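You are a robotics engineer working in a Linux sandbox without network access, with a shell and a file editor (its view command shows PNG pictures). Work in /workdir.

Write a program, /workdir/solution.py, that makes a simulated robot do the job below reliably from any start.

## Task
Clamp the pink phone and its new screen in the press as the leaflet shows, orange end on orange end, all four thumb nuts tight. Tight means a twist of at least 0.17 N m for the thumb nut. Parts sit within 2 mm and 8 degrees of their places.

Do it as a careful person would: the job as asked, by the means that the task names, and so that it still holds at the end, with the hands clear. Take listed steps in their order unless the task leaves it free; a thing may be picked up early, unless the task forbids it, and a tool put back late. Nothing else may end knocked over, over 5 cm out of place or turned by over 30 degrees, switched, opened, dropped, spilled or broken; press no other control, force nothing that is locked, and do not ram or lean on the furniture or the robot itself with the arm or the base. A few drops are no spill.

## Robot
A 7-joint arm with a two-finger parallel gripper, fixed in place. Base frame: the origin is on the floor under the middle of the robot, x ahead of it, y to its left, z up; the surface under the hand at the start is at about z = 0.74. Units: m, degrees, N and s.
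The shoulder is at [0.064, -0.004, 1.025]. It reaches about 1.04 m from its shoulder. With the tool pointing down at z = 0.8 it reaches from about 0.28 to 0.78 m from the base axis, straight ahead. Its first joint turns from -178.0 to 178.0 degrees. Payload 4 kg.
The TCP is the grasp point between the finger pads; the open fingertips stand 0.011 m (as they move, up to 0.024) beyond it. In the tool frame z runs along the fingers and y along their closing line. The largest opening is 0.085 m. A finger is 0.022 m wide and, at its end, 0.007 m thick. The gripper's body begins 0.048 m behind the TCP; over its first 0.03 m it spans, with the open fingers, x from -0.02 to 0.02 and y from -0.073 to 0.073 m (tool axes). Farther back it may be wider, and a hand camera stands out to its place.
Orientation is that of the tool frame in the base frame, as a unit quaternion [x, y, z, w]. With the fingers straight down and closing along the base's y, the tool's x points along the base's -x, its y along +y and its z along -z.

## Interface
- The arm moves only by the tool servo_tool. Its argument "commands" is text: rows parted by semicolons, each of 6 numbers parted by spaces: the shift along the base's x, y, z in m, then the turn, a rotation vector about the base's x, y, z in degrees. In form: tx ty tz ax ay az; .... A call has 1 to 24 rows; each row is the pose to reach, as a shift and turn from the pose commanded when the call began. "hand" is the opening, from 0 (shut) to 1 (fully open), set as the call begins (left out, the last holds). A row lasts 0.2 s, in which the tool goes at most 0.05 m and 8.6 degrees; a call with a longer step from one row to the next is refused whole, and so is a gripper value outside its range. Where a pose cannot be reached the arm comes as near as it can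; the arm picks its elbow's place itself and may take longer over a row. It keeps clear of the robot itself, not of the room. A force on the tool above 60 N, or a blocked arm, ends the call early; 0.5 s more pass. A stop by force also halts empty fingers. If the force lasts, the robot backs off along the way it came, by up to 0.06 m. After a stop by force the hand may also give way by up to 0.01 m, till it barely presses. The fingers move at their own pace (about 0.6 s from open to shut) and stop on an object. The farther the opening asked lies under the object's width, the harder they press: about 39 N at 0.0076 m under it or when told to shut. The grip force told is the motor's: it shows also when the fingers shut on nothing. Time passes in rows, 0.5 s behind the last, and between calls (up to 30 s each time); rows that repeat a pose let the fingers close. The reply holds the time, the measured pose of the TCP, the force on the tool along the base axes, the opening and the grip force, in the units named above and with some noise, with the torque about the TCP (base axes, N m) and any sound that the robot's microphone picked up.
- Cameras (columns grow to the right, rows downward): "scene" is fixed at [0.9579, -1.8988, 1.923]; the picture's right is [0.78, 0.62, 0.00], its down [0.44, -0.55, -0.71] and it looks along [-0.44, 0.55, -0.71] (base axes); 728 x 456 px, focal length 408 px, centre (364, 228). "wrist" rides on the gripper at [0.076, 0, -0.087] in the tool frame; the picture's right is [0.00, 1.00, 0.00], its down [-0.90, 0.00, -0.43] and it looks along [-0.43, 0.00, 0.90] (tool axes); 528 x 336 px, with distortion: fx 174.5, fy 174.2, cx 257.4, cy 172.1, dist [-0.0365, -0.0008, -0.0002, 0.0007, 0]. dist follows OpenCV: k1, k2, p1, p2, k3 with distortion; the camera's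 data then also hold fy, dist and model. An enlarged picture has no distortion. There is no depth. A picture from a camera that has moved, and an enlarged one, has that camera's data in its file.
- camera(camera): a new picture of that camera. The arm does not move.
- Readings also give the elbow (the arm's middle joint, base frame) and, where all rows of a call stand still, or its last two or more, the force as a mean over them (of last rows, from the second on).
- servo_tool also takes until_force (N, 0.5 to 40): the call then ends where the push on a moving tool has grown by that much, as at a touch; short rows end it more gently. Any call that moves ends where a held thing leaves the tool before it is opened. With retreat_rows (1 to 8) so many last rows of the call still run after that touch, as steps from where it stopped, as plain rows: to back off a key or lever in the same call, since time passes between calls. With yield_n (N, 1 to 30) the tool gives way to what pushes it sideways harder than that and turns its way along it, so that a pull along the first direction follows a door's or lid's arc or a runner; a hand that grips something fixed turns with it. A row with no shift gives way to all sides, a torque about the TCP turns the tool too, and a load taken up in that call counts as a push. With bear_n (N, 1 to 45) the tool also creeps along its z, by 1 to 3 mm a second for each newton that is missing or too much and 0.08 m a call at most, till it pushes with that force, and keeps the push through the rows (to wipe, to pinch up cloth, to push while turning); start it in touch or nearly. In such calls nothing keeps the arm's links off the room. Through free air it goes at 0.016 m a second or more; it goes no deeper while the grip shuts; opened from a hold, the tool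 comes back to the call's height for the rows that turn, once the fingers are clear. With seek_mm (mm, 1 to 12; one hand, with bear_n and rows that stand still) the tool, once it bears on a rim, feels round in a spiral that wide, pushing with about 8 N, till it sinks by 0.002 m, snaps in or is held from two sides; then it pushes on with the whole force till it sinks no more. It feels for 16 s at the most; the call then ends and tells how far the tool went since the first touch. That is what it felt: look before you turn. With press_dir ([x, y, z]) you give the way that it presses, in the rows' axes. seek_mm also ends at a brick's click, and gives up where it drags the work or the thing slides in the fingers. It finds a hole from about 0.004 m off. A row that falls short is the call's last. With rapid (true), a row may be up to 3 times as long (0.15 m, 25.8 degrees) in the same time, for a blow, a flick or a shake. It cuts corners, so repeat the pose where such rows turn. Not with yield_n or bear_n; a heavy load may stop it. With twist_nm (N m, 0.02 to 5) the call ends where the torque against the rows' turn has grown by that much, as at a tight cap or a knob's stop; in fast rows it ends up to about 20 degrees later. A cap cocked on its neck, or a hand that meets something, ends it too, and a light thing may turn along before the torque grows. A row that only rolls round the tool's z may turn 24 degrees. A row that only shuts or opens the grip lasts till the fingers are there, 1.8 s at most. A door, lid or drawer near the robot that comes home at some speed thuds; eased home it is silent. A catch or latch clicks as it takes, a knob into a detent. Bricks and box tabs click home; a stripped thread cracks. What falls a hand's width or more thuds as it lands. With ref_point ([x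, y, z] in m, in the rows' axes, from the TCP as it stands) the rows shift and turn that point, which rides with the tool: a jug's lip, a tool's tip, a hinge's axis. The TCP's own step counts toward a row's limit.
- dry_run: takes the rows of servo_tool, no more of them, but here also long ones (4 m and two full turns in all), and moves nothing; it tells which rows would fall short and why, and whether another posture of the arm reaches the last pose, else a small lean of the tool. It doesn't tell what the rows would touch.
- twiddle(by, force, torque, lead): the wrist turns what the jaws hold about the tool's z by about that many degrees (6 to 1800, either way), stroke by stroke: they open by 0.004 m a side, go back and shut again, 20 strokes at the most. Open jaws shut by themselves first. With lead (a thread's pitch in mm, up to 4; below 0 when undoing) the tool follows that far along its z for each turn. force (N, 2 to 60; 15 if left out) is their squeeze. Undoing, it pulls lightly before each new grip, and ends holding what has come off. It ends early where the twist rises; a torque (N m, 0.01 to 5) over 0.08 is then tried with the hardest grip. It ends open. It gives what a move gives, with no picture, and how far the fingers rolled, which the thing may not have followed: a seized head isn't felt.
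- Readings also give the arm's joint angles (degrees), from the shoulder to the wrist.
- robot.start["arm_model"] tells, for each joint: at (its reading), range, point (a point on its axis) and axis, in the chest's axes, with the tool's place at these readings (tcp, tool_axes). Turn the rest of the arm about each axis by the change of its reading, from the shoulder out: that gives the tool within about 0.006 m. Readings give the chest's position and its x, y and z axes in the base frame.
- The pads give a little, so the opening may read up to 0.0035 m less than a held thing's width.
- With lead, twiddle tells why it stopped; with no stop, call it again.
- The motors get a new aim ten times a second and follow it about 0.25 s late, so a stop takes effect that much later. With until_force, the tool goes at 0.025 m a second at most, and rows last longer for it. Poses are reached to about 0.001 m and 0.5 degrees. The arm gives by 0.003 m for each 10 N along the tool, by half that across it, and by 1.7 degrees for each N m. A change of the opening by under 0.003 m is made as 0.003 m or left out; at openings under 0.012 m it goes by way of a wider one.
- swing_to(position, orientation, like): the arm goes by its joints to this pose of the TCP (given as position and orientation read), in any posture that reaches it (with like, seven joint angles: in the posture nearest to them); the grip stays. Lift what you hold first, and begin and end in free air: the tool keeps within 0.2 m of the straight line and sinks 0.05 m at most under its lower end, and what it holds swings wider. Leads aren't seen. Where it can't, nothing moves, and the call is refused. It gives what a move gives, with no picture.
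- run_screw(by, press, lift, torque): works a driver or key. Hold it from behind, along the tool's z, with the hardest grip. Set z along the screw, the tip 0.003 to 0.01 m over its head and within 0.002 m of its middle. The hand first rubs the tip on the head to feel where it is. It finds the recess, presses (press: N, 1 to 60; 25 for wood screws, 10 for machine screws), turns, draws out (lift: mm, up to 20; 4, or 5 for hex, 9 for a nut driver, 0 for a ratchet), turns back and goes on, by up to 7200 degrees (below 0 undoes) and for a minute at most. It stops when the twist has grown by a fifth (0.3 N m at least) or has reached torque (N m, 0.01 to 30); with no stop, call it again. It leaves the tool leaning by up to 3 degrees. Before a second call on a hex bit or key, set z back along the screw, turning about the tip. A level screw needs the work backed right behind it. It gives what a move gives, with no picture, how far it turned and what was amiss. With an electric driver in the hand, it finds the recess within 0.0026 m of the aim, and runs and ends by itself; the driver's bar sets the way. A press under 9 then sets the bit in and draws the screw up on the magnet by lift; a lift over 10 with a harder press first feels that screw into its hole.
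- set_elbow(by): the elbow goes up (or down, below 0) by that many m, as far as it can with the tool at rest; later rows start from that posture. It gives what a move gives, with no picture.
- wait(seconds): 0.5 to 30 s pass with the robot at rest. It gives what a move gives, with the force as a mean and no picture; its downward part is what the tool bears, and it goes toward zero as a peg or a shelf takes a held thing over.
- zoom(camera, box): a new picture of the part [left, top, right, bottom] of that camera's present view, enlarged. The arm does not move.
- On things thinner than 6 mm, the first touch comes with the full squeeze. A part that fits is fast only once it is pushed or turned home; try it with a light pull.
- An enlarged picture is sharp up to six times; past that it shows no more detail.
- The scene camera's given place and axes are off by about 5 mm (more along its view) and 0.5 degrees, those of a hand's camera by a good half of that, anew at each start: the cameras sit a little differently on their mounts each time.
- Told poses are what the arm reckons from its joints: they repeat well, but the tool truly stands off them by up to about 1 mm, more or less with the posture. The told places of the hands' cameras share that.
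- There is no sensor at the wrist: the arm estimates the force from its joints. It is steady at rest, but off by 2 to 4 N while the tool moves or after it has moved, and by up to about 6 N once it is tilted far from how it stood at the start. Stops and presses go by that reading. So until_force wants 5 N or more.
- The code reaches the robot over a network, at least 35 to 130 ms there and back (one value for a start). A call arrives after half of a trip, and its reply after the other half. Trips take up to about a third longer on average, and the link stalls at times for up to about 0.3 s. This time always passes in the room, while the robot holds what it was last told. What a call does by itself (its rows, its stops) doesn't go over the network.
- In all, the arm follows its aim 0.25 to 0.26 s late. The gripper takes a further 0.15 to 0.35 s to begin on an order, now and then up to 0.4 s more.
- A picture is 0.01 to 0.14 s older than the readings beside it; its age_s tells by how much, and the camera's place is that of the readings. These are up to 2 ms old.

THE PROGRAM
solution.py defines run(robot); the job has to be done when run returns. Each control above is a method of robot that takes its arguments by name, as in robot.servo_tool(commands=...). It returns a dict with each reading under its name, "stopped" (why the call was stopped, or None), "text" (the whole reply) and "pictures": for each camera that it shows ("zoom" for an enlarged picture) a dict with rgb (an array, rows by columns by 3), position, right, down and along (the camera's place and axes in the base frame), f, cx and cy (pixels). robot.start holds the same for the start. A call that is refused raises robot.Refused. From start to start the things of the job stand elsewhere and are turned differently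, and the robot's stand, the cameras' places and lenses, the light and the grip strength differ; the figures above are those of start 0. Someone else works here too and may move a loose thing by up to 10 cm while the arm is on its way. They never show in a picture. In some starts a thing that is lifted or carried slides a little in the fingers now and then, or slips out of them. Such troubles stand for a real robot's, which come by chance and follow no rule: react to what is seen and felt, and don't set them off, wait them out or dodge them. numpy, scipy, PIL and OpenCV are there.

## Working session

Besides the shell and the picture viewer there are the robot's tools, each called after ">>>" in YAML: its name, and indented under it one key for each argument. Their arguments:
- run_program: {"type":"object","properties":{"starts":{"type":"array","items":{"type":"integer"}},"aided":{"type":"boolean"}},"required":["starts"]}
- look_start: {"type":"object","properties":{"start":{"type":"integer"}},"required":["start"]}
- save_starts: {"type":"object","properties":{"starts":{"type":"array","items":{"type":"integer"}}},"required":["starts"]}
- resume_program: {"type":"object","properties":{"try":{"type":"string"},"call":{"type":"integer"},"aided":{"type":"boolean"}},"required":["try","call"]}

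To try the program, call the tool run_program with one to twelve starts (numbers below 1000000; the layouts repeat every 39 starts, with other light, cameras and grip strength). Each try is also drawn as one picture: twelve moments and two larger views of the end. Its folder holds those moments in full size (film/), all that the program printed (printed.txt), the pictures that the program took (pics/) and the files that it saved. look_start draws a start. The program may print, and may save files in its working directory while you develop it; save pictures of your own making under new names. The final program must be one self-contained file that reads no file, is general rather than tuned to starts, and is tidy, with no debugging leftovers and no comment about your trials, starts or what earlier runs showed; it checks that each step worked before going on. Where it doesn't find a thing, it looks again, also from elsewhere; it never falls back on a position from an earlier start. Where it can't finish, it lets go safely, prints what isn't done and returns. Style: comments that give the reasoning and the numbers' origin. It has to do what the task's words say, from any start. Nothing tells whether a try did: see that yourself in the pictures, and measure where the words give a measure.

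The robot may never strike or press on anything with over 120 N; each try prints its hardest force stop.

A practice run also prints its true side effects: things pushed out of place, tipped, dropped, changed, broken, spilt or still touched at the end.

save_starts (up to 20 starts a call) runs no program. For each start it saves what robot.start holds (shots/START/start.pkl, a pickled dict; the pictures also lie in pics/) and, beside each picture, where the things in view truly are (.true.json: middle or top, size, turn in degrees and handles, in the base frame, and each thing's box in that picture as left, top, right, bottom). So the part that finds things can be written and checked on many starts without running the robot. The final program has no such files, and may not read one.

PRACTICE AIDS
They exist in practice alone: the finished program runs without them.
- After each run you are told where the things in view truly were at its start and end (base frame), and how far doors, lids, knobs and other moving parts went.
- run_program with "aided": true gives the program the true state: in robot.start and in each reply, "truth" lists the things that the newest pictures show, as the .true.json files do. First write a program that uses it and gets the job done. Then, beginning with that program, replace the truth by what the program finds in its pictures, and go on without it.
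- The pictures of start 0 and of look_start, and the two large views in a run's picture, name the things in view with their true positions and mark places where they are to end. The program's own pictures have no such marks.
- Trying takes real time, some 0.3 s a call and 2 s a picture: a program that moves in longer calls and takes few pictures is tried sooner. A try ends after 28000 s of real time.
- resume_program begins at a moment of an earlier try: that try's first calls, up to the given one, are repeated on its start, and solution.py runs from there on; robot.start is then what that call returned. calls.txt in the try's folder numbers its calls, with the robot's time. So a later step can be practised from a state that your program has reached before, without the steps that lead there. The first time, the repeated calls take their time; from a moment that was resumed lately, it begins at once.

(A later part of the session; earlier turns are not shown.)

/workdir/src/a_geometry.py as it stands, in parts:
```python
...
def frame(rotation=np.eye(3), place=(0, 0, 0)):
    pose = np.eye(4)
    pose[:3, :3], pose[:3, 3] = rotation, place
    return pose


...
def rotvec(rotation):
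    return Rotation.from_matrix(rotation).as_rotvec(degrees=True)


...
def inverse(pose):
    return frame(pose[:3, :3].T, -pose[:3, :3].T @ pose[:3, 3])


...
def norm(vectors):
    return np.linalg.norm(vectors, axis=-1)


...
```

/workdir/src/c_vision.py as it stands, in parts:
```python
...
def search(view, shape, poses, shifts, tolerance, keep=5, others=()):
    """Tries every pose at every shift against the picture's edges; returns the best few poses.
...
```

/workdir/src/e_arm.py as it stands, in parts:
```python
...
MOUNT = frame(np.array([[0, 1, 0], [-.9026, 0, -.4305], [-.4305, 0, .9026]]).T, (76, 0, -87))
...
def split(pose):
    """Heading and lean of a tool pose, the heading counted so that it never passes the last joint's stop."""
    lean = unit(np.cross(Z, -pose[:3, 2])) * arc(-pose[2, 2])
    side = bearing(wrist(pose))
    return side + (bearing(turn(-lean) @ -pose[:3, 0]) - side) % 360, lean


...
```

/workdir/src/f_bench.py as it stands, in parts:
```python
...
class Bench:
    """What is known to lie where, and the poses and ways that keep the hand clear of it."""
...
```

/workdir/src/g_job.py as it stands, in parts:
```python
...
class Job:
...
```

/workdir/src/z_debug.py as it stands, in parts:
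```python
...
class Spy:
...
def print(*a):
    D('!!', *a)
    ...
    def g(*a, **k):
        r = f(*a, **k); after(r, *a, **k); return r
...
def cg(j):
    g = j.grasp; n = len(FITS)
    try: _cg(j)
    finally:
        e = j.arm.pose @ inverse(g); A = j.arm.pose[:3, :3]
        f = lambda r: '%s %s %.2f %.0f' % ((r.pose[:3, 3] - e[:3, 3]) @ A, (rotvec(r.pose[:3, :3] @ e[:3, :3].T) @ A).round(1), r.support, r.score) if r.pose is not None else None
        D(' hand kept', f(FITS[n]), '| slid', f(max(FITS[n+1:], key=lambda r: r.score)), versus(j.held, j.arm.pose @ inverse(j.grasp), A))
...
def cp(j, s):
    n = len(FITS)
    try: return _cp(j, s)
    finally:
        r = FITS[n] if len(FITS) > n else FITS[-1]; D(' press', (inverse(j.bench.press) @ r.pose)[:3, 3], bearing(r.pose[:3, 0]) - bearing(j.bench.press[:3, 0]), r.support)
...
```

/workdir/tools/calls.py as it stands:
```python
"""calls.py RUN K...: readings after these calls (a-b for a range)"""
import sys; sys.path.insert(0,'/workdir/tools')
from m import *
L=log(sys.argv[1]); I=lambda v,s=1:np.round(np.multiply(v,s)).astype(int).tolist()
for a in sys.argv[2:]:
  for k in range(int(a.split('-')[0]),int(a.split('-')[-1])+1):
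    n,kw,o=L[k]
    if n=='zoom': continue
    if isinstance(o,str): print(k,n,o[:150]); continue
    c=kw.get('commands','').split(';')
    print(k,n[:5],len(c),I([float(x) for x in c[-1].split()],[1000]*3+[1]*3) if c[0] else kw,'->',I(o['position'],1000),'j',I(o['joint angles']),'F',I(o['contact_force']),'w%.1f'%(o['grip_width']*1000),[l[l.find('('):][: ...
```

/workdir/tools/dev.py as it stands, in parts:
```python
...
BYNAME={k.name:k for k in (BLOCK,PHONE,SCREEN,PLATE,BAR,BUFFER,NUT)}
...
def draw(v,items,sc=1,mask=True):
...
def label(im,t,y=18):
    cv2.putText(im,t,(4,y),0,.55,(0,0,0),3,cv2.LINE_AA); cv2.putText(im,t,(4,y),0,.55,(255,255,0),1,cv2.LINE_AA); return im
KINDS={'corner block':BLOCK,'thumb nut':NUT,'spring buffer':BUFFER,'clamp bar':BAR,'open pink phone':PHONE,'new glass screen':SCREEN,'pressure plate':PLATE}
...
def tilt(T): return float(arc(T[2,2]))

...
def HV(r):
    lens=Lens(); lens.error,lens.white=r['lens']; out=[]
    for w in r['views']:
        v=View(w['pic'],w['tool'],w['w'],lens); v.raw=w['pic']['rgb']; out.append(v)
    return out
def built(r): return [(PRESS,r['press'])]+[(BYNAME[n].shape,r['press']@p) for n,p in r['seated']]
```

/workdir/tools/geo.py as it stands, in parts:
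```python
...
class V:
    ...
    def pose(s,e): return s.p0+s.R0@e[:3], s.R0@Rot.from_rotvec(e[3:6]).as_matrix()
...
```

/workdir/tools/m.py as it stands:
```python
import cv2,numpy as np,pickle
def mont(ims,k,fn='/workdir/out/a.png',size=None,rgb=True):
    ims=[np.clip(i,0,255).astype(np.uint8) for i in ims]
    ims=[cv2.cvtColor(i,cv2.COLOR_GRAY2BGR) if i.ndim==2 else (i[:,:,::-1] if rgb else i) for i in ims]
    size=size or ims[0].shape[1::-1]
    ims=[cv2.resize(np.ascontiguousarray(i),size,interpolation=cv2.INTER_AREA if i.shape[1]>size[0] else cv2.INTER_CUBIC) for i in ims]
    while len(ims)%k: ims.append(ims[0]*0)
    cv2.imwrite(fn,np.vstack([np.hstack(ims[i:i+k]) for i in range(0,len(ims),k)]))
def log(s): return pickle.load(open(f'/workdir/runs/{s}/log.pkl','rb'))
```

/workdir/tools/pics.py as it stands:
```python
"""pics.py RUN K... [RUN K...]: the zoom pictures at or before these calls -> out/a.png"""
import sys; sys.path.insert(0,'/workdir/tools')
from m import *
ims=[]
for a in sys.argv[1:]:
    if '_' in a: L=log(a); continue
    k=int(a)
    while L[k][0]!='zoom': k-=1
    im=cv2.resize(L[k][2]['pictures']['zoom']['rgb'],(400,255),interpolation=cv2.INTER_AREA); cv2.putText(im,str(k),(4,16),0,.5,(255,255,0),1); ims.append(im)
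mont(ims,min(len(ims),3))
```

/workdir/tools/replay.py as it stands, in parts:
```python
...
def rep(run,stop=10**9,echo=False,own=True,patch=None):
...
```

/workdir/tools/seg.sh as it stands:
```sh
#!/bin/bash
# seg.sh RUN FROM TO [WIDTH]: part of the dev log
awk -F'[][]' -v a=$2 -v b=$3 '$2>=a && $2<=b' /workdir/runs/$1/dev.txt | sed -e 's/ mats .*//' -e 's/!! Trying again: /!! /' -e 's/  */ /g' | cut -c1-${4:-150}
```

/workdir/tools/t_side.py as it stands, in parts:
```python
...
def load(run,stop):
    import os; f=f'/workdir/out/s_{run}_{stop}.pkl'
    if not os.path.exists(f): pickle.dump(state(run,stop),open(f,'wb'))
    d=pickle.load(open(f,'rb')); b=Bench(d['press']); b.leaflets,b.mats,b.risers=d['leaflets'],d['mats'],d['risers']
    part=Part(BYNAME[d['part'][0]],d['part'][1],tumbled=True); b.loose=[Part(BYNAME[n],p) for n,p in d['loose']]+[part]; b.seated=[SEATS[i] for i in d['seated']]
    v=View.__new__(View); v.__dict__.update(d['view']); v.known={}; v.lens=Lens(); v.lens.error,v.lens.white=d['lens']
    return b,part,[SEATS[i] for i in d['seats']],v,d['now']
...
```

```bash
cd /workdir && cat > tools/stats.py <<'E'
import sys,glob,re,numpy as np,collections
np.set_printoptions(precision=2,suppress=True,linewidth=200)
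S=collections.defaultdict(list)
for run in sys.argv[1:]:
  for f in glob.glob(f'runs/{run}_start*/dev.txt'):
    kind=None
    for l in open(f):
        m=re.search(r'took (.*?) lean',l)
        if m: kind=m[1]
        m=re.match(r'\[\d+\]  press \[(.*?)\] (\S+) (\S+)',l)
        if m: S['press',kind].append((float(m[3]),f[5:-8]+l.split()[0]))
        m=re.search(r'SITS (.*?) (True|False) (\S+)',l)
        if m: S['sits',m[1]].append((float(m[3]),f[5:-8]+l.split()[0]))
        m=re.search(r'locate (.*?) (\d) (\S+) raw',l)
        if m: S['loc'+m[2],m[1]].append((float(m[3]),f[5:-8]+l.split()[0]))
        m=re.search(r'hand kept .*? (\S+) \S+ \| slid .*? (\S+) \S+ err \[(.*?)\]',l)
        if m:
            S['hand',kind].append((max(float(m[1]),float(m[2])),f[5:-8]+l.split()[0]))
            S['herr',kind].append((-float(np.abs(np.array(m[3].split(),float)).max()),f[5:-8]+l.split()[0]))
for k in sorted(S):
    v=sorted(S[k]); a=np.array([x for x,_ in v]); print(k,len(v),a[:4],'p10 %.2f med %.2f'%(np.percentile(a,10),np.median(a)),v[0][1])
E
python3 tools/stats.py 020 031 032; python3 tools/pics.py 032_start36 152 372
```

```text
('hand', 'buffer') 84 [0.74 0.79 0.81 0.83] p10 0.85 med 0.91 032_start36[314]
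('hand', 'clamp bar') 42 [0.84 0.85 0.85 0.86] p10 0.86 med 0.88 020_start8[213]
('hand', 'corner block') 88 [0.53 0.62 0.63 0.65] p10 0.74 med 0.85 020_start6[85]
('hand', 'phone') 22 [0.69 0.85 0.85 0.85] p10 0.85 med 0.89 032_start36[152]
('hand', 'pressure plate') 21 [0.71 0.75 0.76 0.8 ] p10 0.76 med 0.89 020_start4[153]
('hand', 'screen') 21 [0.73 0.74 0.79 0.8 ] p10 0.79 med 0.85 020_start16[135]
('hand', 'thumb nut') 84 [0.58 0.72 0.78 0.8 ] p10 0.84 med 0.89 020_start4[286]
('herr', 'buffer') 84 [-2.1 -1.9 -1.8 -1.7] p10 -1.40 med -1.00 032_start32[235]
('herr', 'clamp bar') 42 [-1.7 -1.6 -1.3 -1.3] p10 -1.29 med -0.90 020_start6[200]
('herr', 'corner block') 88 [-4.9 -4.6 -4.3 -1.9] p10 -1.30 med -0.90 032_start36[59]
('herr', 'phone') 22 [-3.2 -1.7 -1.6 -1.5] p10 -1.59 med -0.80 032_start36[152]
('herr', 'pressure plate') 21 [-1.6 -1.4 -1.4 -1.3] p10 -1.40 med -0.90 020_start22[153]
('herr', 'screen') 21 [-1.6 -1.5 -1.4 -1.4] p10 -1.40 med -0.80 020_start10[137]
('herr', 'thumb nut') 84 [-115.5 -110.5  -75.8  -69.9] p10 -1.64 med -0.90 032_start30[288]
('loc1', 'buffer') 88 [0.92 0.93 0.93 0.98] p10 0.98 med 0.99 020_start10[244]
('loc1', 'clamp bar') 44 [0.95 0.96 0.96 0.96] p10 0.96 med 0.97 032_start38[163]
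('loc1', 'corner block') 90 [0.82 0.83 0.83 0.83] p10 0.86 med 0.90 020_start8[111]
('loc1', 'phone') 24 [0.94 0.95 0.96 0.97] p10 0.96 med 0.98 032_start36[179]
('loc1', 'pressure plate') 22 [0.97 0.97 0.97 0.97] p10 0.97 med 0.98 020_start0[147]
('loc1', 'screen') 21 [0.97 0.98 0.98 0.99] p10 0.98 med 0.99 032_start38[129]
('loc1', 'thumb nut') 92 [0.56 0.78 0.85 0.85] p10 0.88 med 0.93 020_start4[310]
('loc2', 'buffer') 93 [0.63 0.64 0.65 0.72] p10 0.79 med 0.90 020_start8[258]
('loc2', 'clamp bar') 44 [0.72 0.76 0.83 0.84] p10 0.85 med 0.91 032_start32[165]
('loc2', 'corner block') 90 [0.67 0.68 0.69 0.7 ] p10 0.74 med 0.87 032_start36[47]
('loc2', 'phone') 24 [0.82 0.83 0.88 0.88] p10 0.88 med 0.93 020_start4[114]
('loc2', 'pressure plate') 22 [0.79 0.82 0.84 0.85] p10 0.84 med 0.90 020_start10[150]
('loc2', 'screen') 21 [0.77 0.87 0.88 0.89] p10 0.88 med 0.93 032_start32[133]
('loc2', 'thumb nut') 103 [0.69 0.7  0.71 0.72] p10 0.74 med 0.82 020_start0[339]
('press', 'buffer') 84 [0.57 0.58 0.61 0.62] p10 0.69 med 0.80 020_start8[264]
('press', 'clamp bar') 42 [0.69 0.7  0.71 0.71] p10 0.71 med 0.82 032_start38[171]
('press', 'corner block') 88 [0.47 0.54 0.58 0.61] p10 0.65 med 0.75 020_start8[101]
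('press', 'phone') 22 [0.5  0.53 0.53 0.62] p10 0.54 med 0.71 032_start38[120]
('press', 'pressure plate') 21 [0.56 0.56 0.56 0.57] p10 0.56 med 0.72 020_start33[157]
('press', 'screen') 21 [0.47 0.5  0.51 0.61] p10 0.51 med 0.69 032_start38[137]
('press', 'thumb nut') 84 [0.38 0.45 0.54 0.56] p10 0.64 med 0.78 032_start36[372]
('sits', 'buffer') 84 [0.87 0.88 0.9  0.9 ] p10 0.93 med 0.97 032_start36[304]
('sits', 'clamp bar') 42 [0.88 0.89 0.9  0.9 ] p10 0.90 med 0.95 032_start36[271]
('sits', 'corner block') 85 [0.78 0.81 0.82 0.82] p10 0.85 med 0.91 020_start8[74]
('sits', 'phone') 22 [0.57 0.81 0.83 0.85] p10 0.83 med 0.86 032_start36[162]
('sits', 'pressure plate') 21 [0.87 0.9  0.91 0.91] p10 0.91 med 0.94 020_start4[159]
('sits', 'screen') 21 [0.86 0.86 0.87 0.87] p10 0.87 med 0.89 020_start6[158]
('sits', 'thumb nut') 81 [0.81 0.84 0.85 0.85] p10 0.87 med 0.90 032_start38[318]
```

```bash
cd /workdir && cat src/c_vision.py
```

```text
# ---------------------------------------------------------------- seeing

class Lens:
    """What is learnt about the wrist camera: the error of its told pose, and its colour cast."""

    def __init__(self):
        self.error, self.white = np.eye(4), np.ones(3, np.float32)


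class View:
    """One enlarged, undistorted picture with the tool's pose at that moment."""

    def __init__(self, picture, tool, opening, lens):
        axes = Rotation.from_matrix(np.c_[picture['right'], picture['down'], picture['along']]).as_matrix()
        self.told, self.tool, self.lens = frame(axes, np.multiply(picture['position'], 1000)), tool, lens
        self.focal, self.centre = picture['f'], np.array([picture['cx'], picture['cy']]) - .5
        raw = np.asarray(picture['rgb'], np.float32)
        self.rgb, light = (cv2.GaussianBlur(image, (0, 0), np.clip(self.focal / 600, .9, 1.4)) for image in (raw, raw ** 2))
        # Edges are found in the picture's square root, so that those in the dark count too; most of
        # it is plain, so the median is the grain, which serves as the unit. They are placed in its
        # square, which goes with the light that the lens blurs: elsewhere bright things look swollen.
        tensor = gradients(np.sqrt(self.rgb + 10))
        self.tensor = tensor / max(float(np.median(tensor[..., 0] + tensor[..., 2])), .02)
        self.light = gradients(light)
        self.free = np.zeros(self.rgb.shape[:2], np.uint8)
        self.free[3:-3, 3:-3] = 1
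        self.known = {}
        for box in finger_shape(opening).boxes:
            self.hide(carry(tool, box[:3] + grid(*[(-1, 1)] * 3) * (box[3:6] + .5)))

    def hide(self, corners):
        """Leaves out of account what the convex body with these corners covers."""
        corners = corners[carry(inverse(self.camera), corners)[:, 2] > 5]
        if len(corners):
            cv2.fillConvexPoly(self.free, cv2.convexHull(self.project(corners).astype(np.int32)), 0)
        self.known = {}

    def without(self, bodies):
        """A copy of this view with these convex bodies hidden too."""
        view = copy(self)
        view.free = self.free.copy()
        for corners in bodies:
            view.hide(corners)
        return view

    @property
    def camera(self):
        return self.told @ self.lens.error

    def project(self, points):
        local = carry(inverse(self.camera), points)
        return local[..., :2] / np.maximum(local[..., 2:], 5) * self.focal + self.centre

    def scale(self, points):
        """Pixels per mm at these points."""
        return self.focal / np.maximum(carry(inverse(self.camera), points)[..., 2], 5)

    def read(self, image, points):
        """Values of an image of this view where the points appear; 0 outside it."""
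        pixels = self.project(points).astype(np.float32)
        pixels = pixels.reshape(-1, *pixels.shape[-2:])
        values = cv2.remap(image, pixels, None, cv2.INTER_NEAREST)
        return values.reshape(np.shape(points)[:-1] + image.shape[2:])

    def shows(self, points):
        return self.read(self.free, points) > 0

    def colour(self, name):
        """Mask of one of the kit's colours, by ratios of the channels, which light does not change."""
        if name in self.known:
            return self.known[name]
        r, g, b = cv2.split(self.rgb / self.lens.white + 4)
        value, low = np.maximum(np.maximum(r, g), b), np.minimum(np.minimum(r, g), b)
        usual = np.median(value[self.free > 0])
        green = (g > 1.07 * r) & (g > 1.05 * b)
        masks = {
            'teal': lambda: (r < .55 * np.minimum(g, b)) & (b > 30),
            'yellow': lambda: (b < .55 * g) & (r > .98 * g) & (r < 1.5 * g),
            'orange': lambda: (r > 1.45 * g) & (g > 1.25 * b),
            'red': lambda: (r > 1.9 * g) & (r > 1.9 * b),
            'pink': lambda: (r > 1.2 * g) & (b > 1.05 * g),
            'green': lambda: green,
            'black': lambda: (value < .68 * usual) & (value - low < .25 * value + 5),
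            'white': lambda: (low > .75 * value) & ~green & (value > .75 * usual),
            'bare': lambda: (low > .75 * value) & ~green & (value > .55 * usual) & (self.busy() < 4),
        }
        return self.known.setdefault(name, masks[name]().astype(np.uint8))

    def busy(self):
        """Edge strength in any direction."""
        return np.sqrt(self.tensor[..., 0] + self.tensor[..., 2])

    def clutter(self, known):
        """Mask of the plain edges in the picture, less those within the outline of the `known` points."""
        mask = (self.busy() > 5).astype(np.uint8) & self.free
        return cv2.fillConvexPoly(mask, cv2.convexHull(self.project(known).astype(np.int32)), 0)

    def edge_maps(self, tolerance):
        """For 8 directions, how plainly an edge of that direction runs within `tolerance` pixels (0..1)."""
        tolerance = round(2 * tolerance) / 2
        if tolerance in self.known:
            return self.known[tolerance]
        size = 2 * int(tolerance * .5) + 1
        maps = []
        for angle in np.arange(8) * np.pi / 8:
            strength = clarity(across(self.tensor, np.cos(angle), np.sin(angle))).astype(np.float32)
            strength = cv2.GaussianBlur(cv2.dilate(strength, np.ones((size, size))), (0, 0), tolerance * .5)
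            maps.append(np.where(self.free, strength, np.float32(.35)))
        return self.known.setdefault(tolerance, np.array(maps))

    def edges(self, shape, pose, others=()):
        """The shape's edges in this view, less those behind other things."""
        eye = self.camera[:3, 3]
        points, directions, weights = shape.seen_from(carry(inverse(pose), eye))
        world = carry(pose, points)
        keep = self.shows(world)
        rays = world + np.arange(0, 100, 3)[:, None, None] * unit(eye - world)
        for other, where in others:
            keep &= other.distance(carry(inverse(where), rays)).min(0) > .8
        return points[keep], directions[keep], weights[keep]

    def normals(self, points, directions):
        tangents = unit(self.project(points + .1 * directions) - self.project(points))
        return np.c_[tangents[:, 1], -tangents[:, 0]]

    def nearest_edges(self, points, normals, reach):
        """How far along each normal the picture's edge lies (pixels), and how plain it is (0..1)."""
        steps = span(reach + 2, .5)
        pixels = (self.project(points)[:, None] + steps[:, None] * normals[:, None]).astype(np.float32)
        strength, light = (across(cv2.remap(tensor, pixels, None, cv2.INTER_CUBIC), normals[:, :1], normals[:, 1:])
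                           for tensor in (self.tensor, self.light))
        rows, inner = np.arange(len(points)), steps[1:-1]
        merit = peaks(strength) * np.sqrt(strength[:, 1:-1]) * np.exp(-(inner / reach) ** 2) * (abs(inner) <= reach + .5)
        found = merit.argmax(1)
        apart = np.where(peaks(light), abs(inner - inner[found, None]), np.inf)
        placed = np.where(apart.min(1) <= 1.5, apart.argmin(1), found)
        before, here, after = (light[rows, placed + k] for k in range(3))
        fraction = np.clip((before - after) / np.minimum(before - 2 * here + after, -1e-6), -1, 1) / 2
        return inner[placed] + .5 * fraction, clarity(strength[rows, found + 1]) * (merit[rows, found] > 0)


def gradients(image):
    """The tensor (xx, xy, yy) of a colour picture's gradient."""
    gx, gy = (cv2.Sobel(image, cv2.CV_32F, k, 1 - k) for k in (1, 0))
    return np.dstack([(gx * gx).sum(2), (gx * gy).sum(2), (gy * gy).sum(2)])


def peaks(rows):
    return (rows[:, 1:-1] >= rows[:, :-2]) & (rows[:, 1:-1] > rows[:, 2:])


def across(tensor, nx, ny):
    """Gradient across an edge of normal (nx, ny), less that along it."""
    across2 = tensor[..., 0] * nx * nx + 2 * tensor[..., 1] * nx * ny + tensor[..., 2] * ny * ny
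    return np.sqrt(np.maximum(3 * across2 - 2 * (tensor[..., 0] + tensor[..., 2]), 0))


def clarity(strength):
    """0 for grain (under 1.5 times its median), rising towards 1 for a plain edge."""
    excess = np.maximum(strength - 1.5, 0)
    return excess / (excess + 2)


def search(view, shape, poses, shifts, tolerance, keep=5, others=()):
    """Tries every pose at every shift against the picture's edges; returns the best few poses.

    An edge that is found adds to the score and one that is missing takes from it, so a pose that
    explains more of the picture beats one that shows little. `tolerance` is in mm.
    """
    camera = view.camera
    maps = view.edge_maps(max(1.5, tolerance * view.scale(poses[0][:3, 3])))
    height, width = maps.shape[1:]
    moves = (shifts @ camera[:3, :3]).astype(np.float32)
    results = []
    for pose in poses:
        if others:
            points, directions, weights = view.edges(shape, pose, others)
        else:
            points, directions, weights = shape.seen_from(carry(inverse(pose), camera[:3, 3]))
        if len(points) < 8:
            continue
        # 70 points spread evenly by weight stand for them all.
        pick = np.searchsorted(np.cumsum(weights), (np.arange(70) + .5) / 70 * weights.sum())
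        points = carry(pose, points[pick])
        layer = np.round(bearing(view.normals(points, directions[pick] @ pose[:3, :3].T)) / 22.5).astype(int) % 8
        local = carry(inverse(camera), points).astype(np.float32)
        zoom = np.float32(view.focal) / np.maximum(local[:, 2] + moves[:, 2:], 5)
        u, v = (np.clip((local[:, k] + moves[:, k:k + 1]) * zoom + np.float32(view.centre[k] + .5), 0, limit - 1)
                .astype(np.int32) for k, limit in enumerate((width, height)))
        score = (maps[layer, v, u].mean(1) - .35) * weights.sum()
        for _ in range(min(keep, 1 + len(shifts) // 600)):
            best = score.argmax()
            results.append((score[best], shifted(pose, shifts[best])))
            score[norm(shifts - shifts[best]) < 8 * tolerance] = -np.inf
    chosen = []
    probe = shape.radius * np.eye(3)
    for _, pose in sorted(results, key=lambda result: -result[0]):
        if all(norm(carry(pose, probe) - carry(other, probe)).max() > 2.5 * tolerance for other in chosen):
            chosen.append(pose)
            if len(chosen) == keep:
                break
    return chosen


class Fit:
    """A fitted pose; support is the share of the expected edges found there, score their net length."""

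    def __init__(self, pose, support=0., score=-np.inf):
        self.pose, self.support, self.score = pose, support, score


def fit(views, shape, pose, doubt, reaches=(2, 1.2, .7, .5), others=(), axes=np.eye(3), calibrate=False):
    """Moves the shape till its edges lie on those of the pictures (robust Gauss-Newton).

    doubt: how far the first pose may be off along and about `axes` (3 mm, 3 degrees).
    reaches: how far from each edge the picture is searched in each round (mm).
    calibrate: the error of the camera's told pose is solved for too.
    """
    lens = views[0].lens
    # The told pose of a hand camera is good to about 3 mm (more along its view) and 0.3 degrees.
    stiffness = 1 / np.r_[doubt, [3, 3, 5, .4, .4, .4]] ** 2
    unknowns = 12 if calibrate else 6
    moved, shown = np.zeros(12), None
    for reach in reaches:
        if shown is None or not others:
            shown = [view.edges(shape, pose, others) for view in views]
        rows = []
        for view, (points, directions, weights) in zip(views, shown):
            if len(points) < 4:
                continue
            camera, points = view.camera, carry(pose, points)
            normals = view.normals(points, directions @ pose[:3, :3].T)
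            scale = view.scale(points)
            pixels = max(2., reach * np.median(scale))
            offset, plain = view.nearest_edges(points, normals, pixels)
            local = carry(inverse(camera), points)
            pull = np.c_[normals, -(normals * local[:, :2]).sum(1) / local[:, 2]] * scale[:, None]
            world = pull @ camera[:3, :3].T
            rows.append(np.c_[world @ axes, np.radians(np.cross(points - pose[:3, 3], world)) @ axes,
                              -pull, -np.radians(np.cross(local, pull)),
                              offset, plain, weights, np.full(len(points), pixels)])
        if not rows:
            return Fit(pose)
        rows = np.vstack(rows)
        slopes, (offset, plain, weights, pixels) = rows[:, :unknowns], rows[:, 12:].T
        step, trust = np.zeros(12), plain * weights / weights.mean()
        for softness in (1, .5, .3, .3):
            # Neighbouring samples share their errors, so each counts as good to a pixel only.
            weight = trust / (1 + ((offset - slopes @ step[:unknowns]) / (softness * pixels)) ** 2) ** 2
            step[:unknowns] = np.linalg.solve(slopes.T @ (slopes * weight[:, None]) + np.diag(stiffness[:unknowns]),
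                                              slopes.T @ (weight * offset) - (stiffness * moved)[:unknowns])
        moved += step
        pose = frame(turn(axes @ step[3:6]) @ pose[:3, :3], pose[:3, 3] + axes @ step[:3])
        if calibrate:
            lens.error = lens.error @ frame(turn(step[9:]), step[6:9])
    found = np.minimum(1, 1.5 * plain) * np.exp(-((offset - slopes @ step[:unknowns]) / (.6 * pixels)) ** 2)
    return Fit(pose, found @ weights / weights.sum(), (found - .45) @ weights / len(views) - 2 * stiffness[:3] @ moved[:3] ** 2)
```

View /workdir/out/a.png

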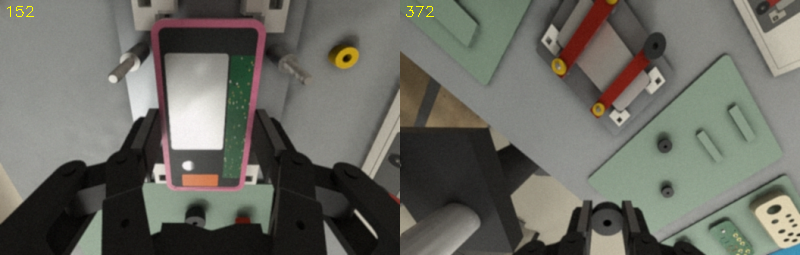

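```bash
cd /workdir && tools/seg.sh 032_start36 44 80 200; cat tools/pics.py; python3 tools/calls.py 032_start36 149-158
```

```text
[45] locate corner block 1 0.86 raw z 0.00 tilt 16.48 err [ 0.5 -0.5 1.8] tilt 16/16
[47] locate corner block 2 0.67 raw z 0.00 tilt 16.84 err [ 0.4 -0.4 1.9] tilt 17/16
[50] took corner block lean 3 pitch 20 [-0.38 -0. 18.27] 23.20 17.10 [ 20 69 10 38 -12 70 39]
[52] hand kept [ 1.42 -0.49 0.13] [-0.1 0.4 -0.4] 0.61 19 | slid [-3.54 0.12 3.96] [ -2.8 -10.4 -1.4] 0.68 30 err [-4.6 0.6 3. ] tilt 11/2
[53] press [ 0.19 0.1 -0.2 ] 0.01 0.61
[56] set_in False [0.34 0.01 6.16] [-0.11 0.02 0.18] F [0.7, 0.9, -0.2]
[59] hand kept [ 0.11 -0.43 -0. ] [-0.2 -0. -0.1] 0.63 17 | slid [ 0.18 -0.43 -1.06] [-0.3 -4.1 0.7] 0.65 20 err [-4.9 -0.1 2.4] tilt 0/12
[60] press [ 0.21 -0.22 -0.1 ] -0.02 0.67
[63] set_in False [0.15 0. 6.36] [-0.1 -0.1 -0.25] F [-1.2, 0.6, 1.1]
[66] hand kept [ 0.14 -0.15 0. ] [-0.2 -0. -0.2] 0.62 18 | slid [ 0.27 -0.24 -3.66] [ -0.3 -13.7 0.9] 0.67 30 err [-4.3 -0.3 -1.2] tilt 14/12
[67] press [ 0.01 -0.24 0.01] -0.00 0.71
[72] !! A step has failed: the corner block has to be taken anew.
[76] locate corner block 1 0.89 raw z 1.50 tilt 2.45 err [ 0.2 -0.6 0.9] tilt 0/0
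[78] locate corner block 2 0.87 raw z -0.25 tilt 0.64 err [ 0.5 -0.7 0.9] tilt 0/0
"""pics.py RUN K... [RUN K...]: the zoom pictures at or before these calls -> out/a.png"""
import sys; sys.path.insert(0,'/workdir/tools')
from m import *
ims=[]
for a in sys.argv[1:]:
    if '_' in a: L=log(a); continue
    k=int(a)
    while L[k][0]!='zoom': k-=1
    im=cv2.resize(L[k][2]['pictures']['zoom']['rgb'],(400,255),interpolation=cv2.INTER_AREA); cv2.putText(im,str(k),(4,16),0,.5,(255,255,0),1); ims.append(im)
mont(ims,min(len(ims),3))
149 servo 10 [0, 1, -55, 0, 0, 0] -> [208, 389, 771] j [68, 38, -2, 112, 3, 29, 63] F [0, 0, 1] w67.3 
150 servo 1 [0, 0, 0, 0, 0, 0] -> [208, 389, 771] j [68, 38, -2, 112, 3, 29, 63] F [0, 0, 1] w58.0 
151 servo 10 [227, -68, 33, 0, 0, 0] -> [435, 321, 804] j [39, 41, -2, 95, 3, 44, 92] F [0, 0, -1] w58.0 
154 servo 2 [0, -1, 2, 3, 2, 1] -> [435, 321, 806] j [34, 41, -6, 95, 0, 44, 97] F [-2, -1, -2] w58.0 
155 servo 21 [0, 0, -23, 0, 0, 0] -> [435, 320, 788] j [34, 43, -6, 96, 1, 41, 97] F [0, 0, 1] w58.0 
156 servo 5 [0, 0, -5, 0, 0, 0] -> [435, 320, 788] j [34, 43, -6, 96, 1, 41, 97] F [-1, -2, 8] w58.0 
157 servo 1 [0, 0, 0, 0, 0, 0] -> [434, 320, 788] j [34, 43, -6, 96, 1, 41, 97] F [-1, 0, 0] w67.6 
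158 servo 3 [0, 0, 45, 0, 0, 0] -> [434, 320, 828] j [34, 39, -7, 95, 1, 46, 96] F [-1, 0, 0] w67.6 
```

```bash
cd /workdir && nproc && cat tools/dev.py tools/m.py | head -50 && python3 - <<'E'
import pickle
L=pickle.load(open('runs/032_start36/log.pkl','rb'))
for t in L[152][2]['truth']:
    if 'phone' in t['name']: print(t)
print(L[152][2]['position'])
E
```

```text
2
import sys,glob,pickle,time
sys.path.insert(0,'/workdir/tools')
from m import *
for f in sorted(glob.glob('/workdir/src/[a-y]_*.py')): exec(compile(open(f).read(),f,'exec'),globals())
BYNAME={k.name:k for k in (BLOCK,PHONE,SCREEN,PLATE,BAR,BUFFER,NUT)}
np.set_printoptions(precision=2,suppress=True,linewidth=200)
STARTS=['011_start%d'%s for s in (8,2,6,9,10,14,16,18,26,28,33,36)]
def V(l,lens):
    T=l['pose'].copy() if 'pose' in l else frame(Rotation.from_quat(l['q']).as_matrix(),l['p'])
    T[:3,3]*=1000
    v=View(l['pic'],T,l['w']*1000,lens); v.raw=l['pic']['rgb']; return v
def draw(v,items,sc=1,mask=True):
    im=cv2.resize(getattr(v,'raw',v.rgb).astype(np.uint8),None,fx=sc,fy=sc,interpolation=cv2.INTER_CUBIC).copy()
    if mask:
        cs=cv2.findContours(cv2.resize(v.free,im.shape[1::-1],interpolation=cv2.INTER_NEAREST),cv2.RETR_LIST,cv2.CHAIN_APPROX_NONE)[0]
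        cv2.drawContours(im,cs,-1,(0,255,255),1)
    for it in items:
        P=carry(it[1],v.edges(it[0],it[1],it[2] if len(it)>2 else ())[0])
        for u in v.project(P):
            cv2.circle(im,tuple((((u+.5)*sc-.5)*16).astype(int).tolist()),14,(255,0,255),-1,cv2.LINE_AA,4)
    return im
def label(im,t,y=18):
    cv2.putText(im,t,(4,y),0,.55,(0,0,0),3,cv2.LINE_AA); cv2.putText(im,t,(4,y),0,.55,(255,255,0),1,cv2.LINE_AA); return im
KINDS={'corner block':BLOCK,'thumb nut':NUT,'spring buffer':BUFFER,'clamp bar':BAR,'open pink phone':PHONE,'new glass screen':SCREEN,'pressure plate':PLATE}
def setup(s):
    L=log(s); lens=Lens(); e,press=pickle.load(open('/workdir/out/cal.pkl','rb'))[s]; lens.error=e
    v=V(L[0],lens); c=np.median(v.read(v.rgb,carry(press,grid(span(90,6),(-75,-55,55,75)))),0); lens.white=(c/c.mean()).astype(np.float32)
    return L,lens,press
def tilt(T): return float(arc(T[2,2]))

def H(pat='*'): return [r for f in sorted(glob.glob(f'/workdir/out/h_{pat}.pkl')) for r in pickle.load(open(f,'rb'))]
def HV(r):
    lens=Lens(); lens.error,lens.white=r['lens']; out=[]
    for w in r['views']:
        v=View(w['pic'],w['tool'],w['w'],lens); v.raw=w['pic']['rgb']; out.append(v)
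    return out
def built(r): return [(PRESS,r['press'])]+[(BYNAME[n].shape,r['press']@p) for n,p in r['seated']]
import cv2,numpy as np,pickle
def mont(ims,k,fn='/workdir/out/a.png',size=None,rgb=True):
    ims=[np.clip(i,0,255).astype(np.uint8) for i in ims]
    ims=[cv2.cvtColor(i,cv2.COLOR_GRAY2BGR) if i.ndim==2 else (i[:,:,::-1] if rgb else i) for i in ims]
    size=size or ims[0].shape[1::-1]
    ims=[cv2.resize(np.ascontiguousarray(i),size,interpolation=cv2.INTER_AREA if i.shape[1]>size[0] else cv2.INTER_CUBIC) for i in ims]
    while len(ims)%k: ims.append(ims[0]*0)
    cv2.imwrite(fn,np.vstack([np.hstack(ims[i:i+k]) for i in range(0,len(ims),k)]))
def log(s): return pickle.load(open(f'/workdir/runs/{s}/log.pkl','rb'))
{'name': 'open pink phone', 'centre': [0.434, 0.321, 0.786], 'size': [0.124, 0.058, 0.007], 'yaw': -45.0, 'tilt': 0, 'foot_top_z': [0.782, 0.79]}Traceback (most recent call last):
  File "<stdin>", line 5, in <module>
KeyError: 'position'
```

```bash
cd /workdir && cat > tools/harvest_hand.py <<'E'
"""harvest_hand.py RUN_startN... -> out/g_RUN.pkl: the in-hand pictures and the press checks, with the truth"""
import sys,pickle,numpy as np; sys.path.insert(0,'/workdir/tools')
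from replay import rep
for run in sys.argv[1:]:
    R=[]
    def patch(g):
        J=g['Job']; cg=J.check_grasp; cp=J.check_press
        def base(j):
            o=g['SPY'].log[-1][2]
            return dict(run=run,n=g['SPY'].n,kind=j.held.name,views=[dict(pic=o['pictures']['zoom'],tool=j.arm.pose,w=j.arm.opening)],lens=(j.arm.lens.error,j.arm.lens.white),truth=o.get('truth'),press=j.bench.press,seated=[(s.kind.name,s.pose) for s in j.bench.seated])
        def f(j):
            gr=j.grasp
            try: cg(j)
            finally:
                if g['SPY'].log[-1][0]=='zoom': R.append(dict(base(j),what='hand',grasp=gr,after=j.grasp))
        J.check_grasp=f
        lk=j0=None
        def h(j,seat):
            look=j.look; got=[]
            def l2(*a):
                v=look(*a)
                if not got: got.append(1); R.append(dict(base(j),what='press',grasp=j.grasp,leaflets=j.bench.leaflets_seen))
                return v
            j.look=l2
            try: return cp(j,seat)
            finally: del j.look
        J.check_press=h
    try: rep(run,patch=patch)
    except Exception as e: print(run,repr(e))
    pickle.dump(R,open(f'/workdir/out/g_{run}.pkl','wb'))
E
export OMP_NUM_THREADS=1 OPENBLAS_NUM_THREADS=1; ls -d runs/0{31,32}_start* runs/020_start* | xargs -n1 basename | xargs -P2 -n1 python3 tools/harvest_hand.py; ls out/g_* | wc -l; du -sh out; df -h /workdir | tail -1
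```

```text
22
967M	out
/dev/vda        252G  7.4G   74G  10% /
```

```bash
cd /workdir && cat > tools/t_hand.py <<'E'
import sys; sys.path.insert(0,'/workdir/tools')
from dev import *
def G(what): return [r for f in sorted(glob.glob('/workdir/out/g_*.pkl')) for r in pickle.load(open(f,'rb')) if r['what']==what]
class FA: pass
def grasp_of(r,cg=None):
    j=Job.__new__(Job); v=HV(r)[0]; a=j.arm=FA(); a.pose=v.tool; a.look=lambda *x:v; a.opening=r['views'][0]['w']
    j.held=BYNAME[r['kind']]; j.grasp=r['grasp']
    b=j.bench=Bench(r['press']); b.built=lambda: built(r)
    (cg or Job.check_grasp)(j); return v,v.tool@inverse(j.grasp)
def truth(r,pose):
    ts=[t for t in r['truth'] if KINDS.get(t['name']) is BYNAME[r['kind']]]
    if not ts: return None
    t=min(ts,key=lambda t:norm(np.array(t['centre'])*1000-pose[:3,3]))
    return t if norm(np.array(t['centre'])*1000-pose[:3,3])<30 else None
def test(R,cg=None,show=2.2):
    E=[]; t0=time.process_time(); bad=[]
    for r in R:
        try: v,p=grasp_of(r,cg)
        except Mishap as e: print(r['run'],r['n'],e); continue
        t=truth(r,p)
        if not t: continue
        e=(p[:3,3]-np.array(t['centre'])*1000)@v.tool[:3,:3]; dt=tilt(p)-t['tilt']; E.append([*e,dt])
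        if abs(e).max()>show or abs(dt)>(2.5 if BYNAME[r['kind']].long else 5):
            x=v.tool@inverse(r['grasp']); bad.append(r)
            print(r['run'],r['n'],r['kind'],'err',e.round(1),'tilt %.0f/%d'%(tilt(p),t['tilt']),'true slide',((np.array(t['centre'])*1000-x[:3,3])@v.tool[:3,:3]).round(1),'exp tilt %.0f'%tilt(x))
    E=np.array(E); print(len(E),'mean',E.mean(0),'sd',E.std(0),'%.2f s each'%((time.process_time()-t0)/len(R)))
    return bad
if __name__=='__main__':
    R=G('hand'); test(R)
    for r in R:
        x=r['views'][0]['tool']@inverse(r['grasp']); t=truth(r,x)
        if t:
            s=(np.array(t['centre'])*1000-x[:3,3])@r['views'][0]['tool'][:3,:3]
            if norm(s[[0,2]])>2.5 or abs(tilt(x)-t['tilt'])>3: print('slide',r['run'],r['n'],r['kind'],s.round(1),'%.0f/%d'%(tilt(x),t['tilt']))
E
python3 tools/t_hand.py
```

```text
020_start5 190 clamp bar err [-0.4  0.1  0. ] tilt 0/4 true slide [-0.6 -0.  -0.1] exp tilt 0
032_start36 52 corner block err [-4.6  0.6  3. ] tilt 11/2 true slide [ 1.1 -0.4  1. ] exp tilt 0
032_start36 59 corner block err [-4.9 -0.1  2.4] tilt 0/12 true slide [ 5.1 -0.3 -2.4] exp tilt 0
032_start36 66 corner block err [-4.3 -0.3 -1.2] tilt 14/12 true slide [ 4.5  0.  -2.5] exp tilt 0
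032_start36 152 phone err [-1.6  1.   3.2] tilt 4/0 true slide [ 0.8 -0.8  3.2] exp tilt 0
356 mean [ 0.05 -0.02 -0.38  0.06] sd [0.84 0.74 0.54 0.94] 0.13 s each
slide 020_start10 52 corner block [ 1.  -0.5  2.4] 0/2
slide 020_start10 86 corner block [ 1.4 -0.4  5.6] 0/3
slide 020_start10 155 pressure plate [-0.4  0.   7. ] 0/0
slide 020_start10 270 thumb nut [ 1.2 -0.   7.3] 0/0
slide 020_start18 373 thumb nut [ 0.4 -0.  -0.8] 0/4
slide 020_start4 250 buffer [-0.1 -0.9 -0.4] 0/4
slide 020_start4 286 thumb nut [-0.6 -0.5  0. ] 0/8
slide 020_start5 190 clamp bar [-0.6 -0.  -0.1] 0/4
slide 020_start5 346 thumb nut [ 0.7  0.2 -0.4] 0/5
slide 020_start6 85 corner block [ 0.9 -0.4  0.8] 0/7
slide 020_start6 342 thumb nut [ 2.  -0.4  0.4] 0/4
slide 032_start29 151 pressure plate [-0.5  0.3  3.8] 0/0
slide 032_start36 59 corner block [ 5.1 -0.3 -2.4] 0/12
slide 032_start36 66 corner block [ 4.5  0.  -2.5] 0/12
slide 032_start36 117 corner block [-0.1 -1.2  2.7] 0/2
slide 032_start36 152 phone [ 0.8 -0.8  3.2] 0/0
slide 032_start36 374 thumb nut [-1.4 -1.9 -2.6] 0/0
```

```bash
cd /workdir && cat > /tmp/a.py <<'E'
import sys; sys.path.insert(0,'/workdir/tools')
from t_hand import *
R=[r for r in G('hand') if (r['run'],r['n']) in [('032_start36',n) for n in (52,59,152)]+[('020_start6',85)]]
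ims=[]
for r in R:
    v,p=grasp_of(r); k=BYNAME[r['kind']]
    x=v.tool@inverse(r['grasp'])
    ims+=[label(draw(v,[(k.shape,x)],mask=True),'%d expected'%r['n']),label(draw(v,[(k.shape,p)],mask=False),'fit'),v.raw]
mont(ims,3,size=(440,280))
E
python3 /tmp/a.py
```

```text
(no output)
```

View /workdir/out/a.png

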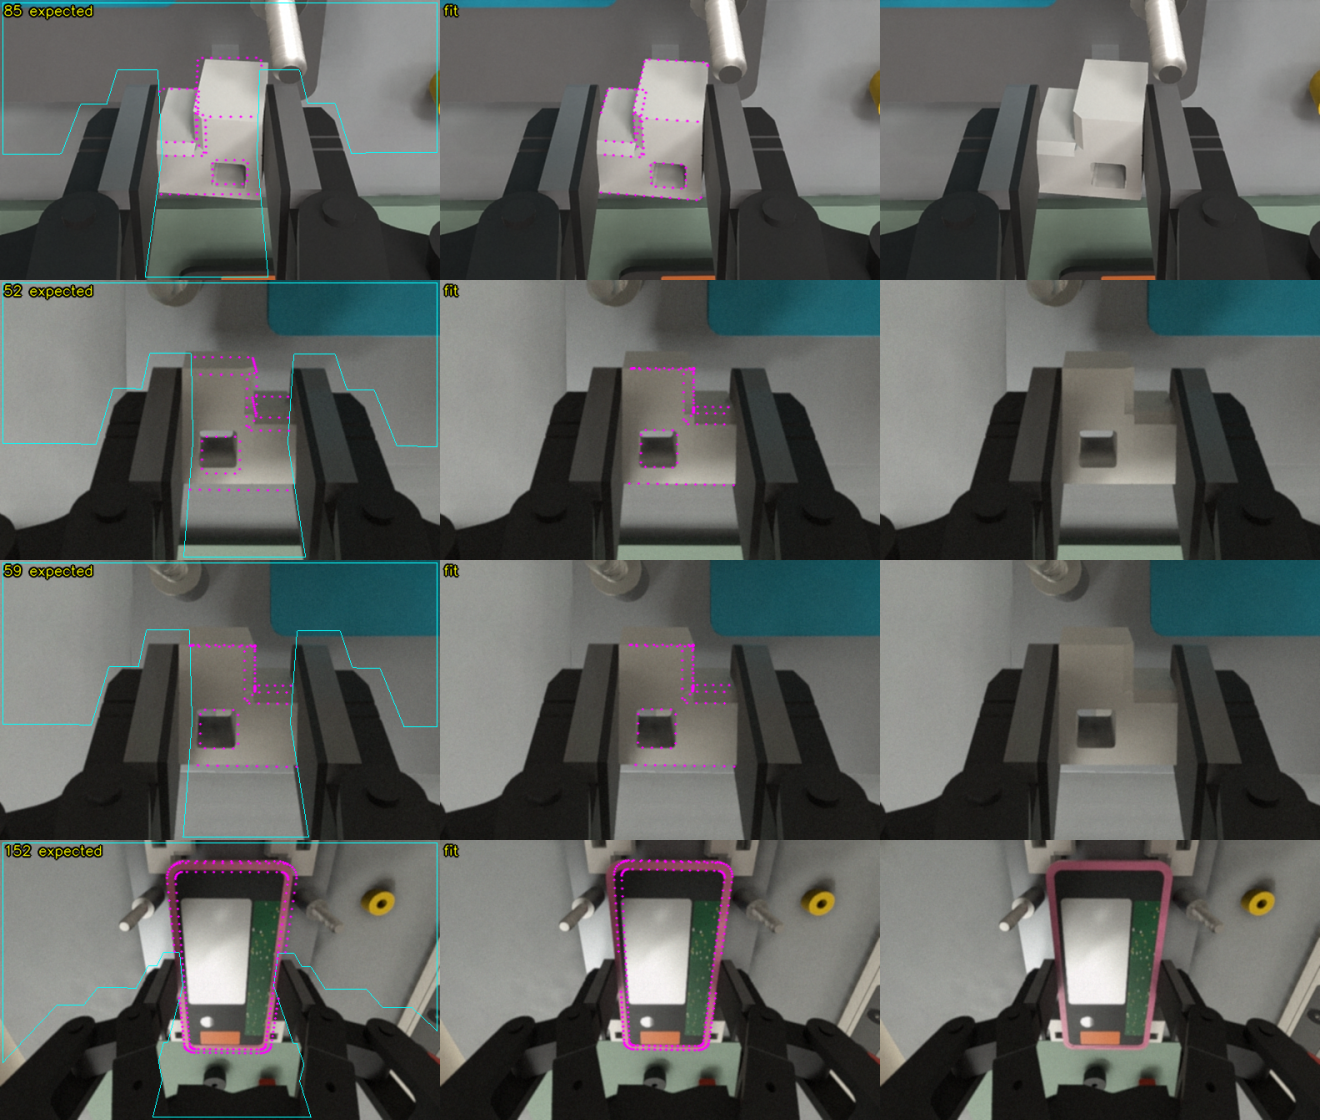

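```bash
cd /workdir && cat > /tmp/a.py <<'E'
import sys; sys.path.insert(0,'/workdir/tools')
from dev import *
out=[]
for f in sorted(glob.glob('/workdir/runs/03[12]_start*/log.pkl')):
    L=pickle.load(open(f,'rb')); P=None; M=[]
    for n,(name,kw,o) in enumerate(L):
        if isinstance(o,str): continue
        if 'position' in o: P=frame(Rotation.from_quat(o['orientation']).as_matrix(),np.multiply(o['position'],1000)); last=name
        if name=='zoom':
            p=o['pictures']['zoom']; C=frame(Rotation.from_matrix(np.c_[p['right'],p['down'],p['along']]).as_matrix(),np.multiply(p['position'],1000))
            M.append((n,last,inverse(P)@C))
    T=np.array([m[2][:3,3] for m in M]); med=np.median(T,0); d=norm(T-med)
    print(f[14:-8],med,rotvec(M[0][2][:3,:3]@MOUNT[:3,:3].T),'p50 %.2f p90 %.2f'%tuple(np.percentile(d,[50,90])),[(M[k][0],M[k][1][:5],round(float(d[k]),1)) for k in np.argsort(-d)[:4]])
print(L[-2][2].keys() if L[-2][0]=='zoom' else [o for n,k,o in L if n=='zoom'][0].keys())
E
python3 /tmp/a.py; python3 tools/calls.py 032_start36 366-376
```

```text
031_start28 [ 76.32   0.7  -87.28] [ 0.06 -0.03 -0.04] p50 0.63 p90 1.51 [(282, 'servo', 1.9), (340, 'servo', 1.9), (332, 'servo', 1.9), (339, 'servo', 1.8)]
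032_start29 [ 76.75  -0.19 -87.26] [-0.15  0.14  0.06] p50 0.68 p90 1.26 [(248, 'servo', 2.0), (53, 'servo', 1.8), (200, 'servo', 1.6), (247, 'servo', 1.5)]
032_start30 [ 75.92   0.25 -87.19] [ 0.04  0.   -0.04] p50 0.54 p90 1.06 [(7, 'servo', 1.4), (309, 'servo', 1.3), (76, 'servo', 1.2), (318, 'servo', 1.2)]
032_start31 [ 76.49  -0.25 -87.15] [-0.1   0.04 -0.  ] p50 0.72 p90 1.04 [(333, 'servo', 1.3), (123, 'servo', 1.3), (166, 'servo', 1.3), (283, 'servo', 1.3)]
032_start32 [ 76.51  -0.51 -87.4 ] [-0.07 -0.05 -0.04] p50 0.76 p90 1.30 [(282, 'servo', 1.6), (299, 'servo', 1.6), (302, 'servo', 1.6), (111, 'servo', 1.5)]
032_start34 [ 76.69   0.52 -87.32] [0.02 0.15 0.03] p50 0.76 p90 1.16 [(68, 'servo', 1.4), (203, 'servo', 1.4), (69, 'servo', 1.3), (79, 'servo', 1.3)]
032_start35 [ 76.72  -0.57 -87.28] [-0.01  0.16  0.04] p50 0.65 p90 1.23 [(324, 'servo', 1.6), (300, 'servo', 1.5), (155, 'servo', 1.4), (327, 'servo', 1.4)]
032_start36 [ 76.33   0.71 -87.49] [-0.04  0.05  0.02] p50 0.86 p90 1.60 [(67, 'servo', 2.1), (66, 'servo', 2.1), (147, 'servo', 2.0), (16, 'set_e', 1.9)]
032_start37 [ 77.13  -0.41 -87.42] [-0.02 -0.02  0.09] p50 0.72 p90 1.33 [(7, 'servo', 2.0), (340, 'servo', 2.0), (63, 'servo', 1.8), (66, 'servo', 1.7)]
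032_start38 [ 75.87  -0.25 -87.4 ] [0.05 0.17 0.02] p50 0.79 p90 1.32 [(301, 'servo', 1.7), (137, 'servo', 1.6), (328, 'servo', 1.5), (64, 'servo', 1.5)]
dict_keys(['stopped', 'text', '5.20 times; it has an f, cx and cy of its own', 'truth', 'pictures'])
366 servo 12 [-147, 368, 75, 0, 0, 5] -> [376, 313, 842] j [60, 34, 24, 104, -18, 46, -103] F [0, 0, -1] w23.2 
369 servo 13 [-55, 20, 129, 0, 5, 75] -> [320, 334, 971] j [56, 23, 6, 92, -4, 70, -49] F [-1, -1, 0] w23.2 
371 servo 15 [128, -128, -2, 6, 5, 90] -> [449, 205, 970] j [23, 26, -8, 89, 4, 71, 58] F [0, -1, 0] w23.2 
373 servo 8 [-74, 109, -128, 4, -4, 0] -> [375, 314, 842] j [38, 33, -9, 104, 7, 43, 39] F [0, -1, 0] w23.2 
376 servo 12 [97, -155, -53, 0, 0, -60] -> [472, 159, 788] j [25, 38, 7, 107, -8, 35, 16] F [-1, 1, -1] w22.8 
```

```bash
cd /workdir && cat > /tmp/a.py <<'E'
import sys; sys.path.insert(0,'/workdir/tools')
from dev import *
def cam(p): return frame(Rotation.from_matrix(np.c_[p['right'],p['down'],p['along']]).as_matrix(),np.multiply(p['position'],1000))
def pos(o): return frame(Rotation.from_quat(o['orientation']).as_matrix(),np.multiply(o['position'],1000))
for f in ['/workdir/runs/032_start36/log.pkl','/workdir/runs/032_start37/log.pkl']:
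    L=pickle.load(open(f,'rb')); P=pos(L[0][2]); M0=inverse(P)@cam(L[0][2]['pictures']['wrist']); print(M0[:3,3],rotvec(M0[:3,:3]@MOUNT[:3,:3].T))
    rows=[]
    for n,(name,kw,o) in enumerate(L):
        if isinstance(o,str): continue
        if name=='servo_tool':
            r=np.array([x.split() for x in kw['commands'].split(';')],float); cmd=P[:3,3]+1000*r[-1,:3]
        if 'position' in o: P=pos(o); last=name
        if name=='zoom' and last=='servo_tool':
            Q=cam(o['pictures']['zoom'])@inverse(M0)
            rows.append([n,*(P[:3,3]-cmd),*(Q[:3,3]-cmd),*(Q[:3,3]-P[:3,3]),*rotvec(Q[:3,:3]@P[:3,:3].T)])
    rows=np.array(rows); print(rows[:,1:].mean(0),'\n',rows[:,1:].std(0))
    if '36' in f: print(rows[(rows[:,0]>358)&(rows[:,0]<384)].round(1)); print(L[373][2]['text'][:600]); print(L[374][2]['text'][:500])
E
python3 /tmp/a.py
```

```text
[ 77.03  -1.03 -87.26] [ 0.07  0.08 -0.01]
[-0.06  0.   -0.06 -1.14 -1.45  0.2  -1.07 -1.45  0.26 -0.06  0.06 -0.02] 
 [0.43 0.4  0.47 1.12 0.79 0.49 1.01 0.66 0.19 0.07 0.08 0.05]
[[360.   -0.3  -0.5  -0.1  -1.9  -0.7   0.1  -1.6  -0.2   0.2  -0.    0.1   0.1]
 [362.    0.1   0.6   0.1  -1.5   0.3   0.1  -1.6  -0.3   0.    0.1   0.1  -0. ]
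 [367.    0.    0.4  -0.3  -2.1  -0.2  -0.   -2.1  -0.6   0.3   0.    0.1   0.1]
 [368.    0.    0.4  -0.3  -1.9  -0.3   0.1  -1.9  -0.7   0.4   0.    0.1   0.1]
 [370.   -0.6   0.1   0.5  -1.8  -1.9   0.9  -1.2  -2.    0.4  -0.1   0.2  -0. ]
 [372.    0.5  -0.4   0.3   1.2  -2.3   0.6   0.6  -1.9   0.3  -0.1  -0.1   0. ]
 [374.   -0.4  -0.3  -0.4   0.1  -2.1  -0.    0.5  -1.8   0.4  -0.1  -0.    0. ]
 [375.   -0.4  -0.3  -0.4   0.3  -2.1  -0.    0.6  -1.8   0.4  -0.1  -0.1   0. ]
 [382.   -0.5   0.4   0.1  -1.1  -2.1   0.3  -0.5  -2.5   0.3  -0.1   0.1  -0. ]]
time_s: 782.9
position: [0.375, 0.3137, 0.8415]
orientation: [0.705, 0.709, 0.003, -0.001]
contact_force: [0.3, -1.3, 0.1]
mean force: [0.11, -0.6, -0.36]
ft_torque: [0.05, -0.04, -0.13]
grip_width: 0.0232
gripper_force: 17.3
joint angles: [38.3, 33.1, -9.2, 103.7, 7.2, 43.3, 39.1]
elbow: [0.243, 0.138, 1.378]
joints allow a turn about the tool's z of: [280.0, -190.0]
chest position: [-0.0001, 0.0001, 1.0248]
chest axes: [[1.0, 0.0, 0.0], [0.0, 1.0, 0.0], [0.0, 0.0, 1.0]]
4.41 times; it has an f, cx and cy of its own
[ 76.6   0.9 -87.7] [0.02 0.05 0.09]
[-0.07  0.05 -0.   -0.92  0.95 -0.2  -0.85  0.89 -0.2  -0.06  0.01 -0.03] 
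 [0.38 0.39 0.45 0.57 0.7  0.43 0.38 0.62 0.19 0.05 0.05 0.05]
```

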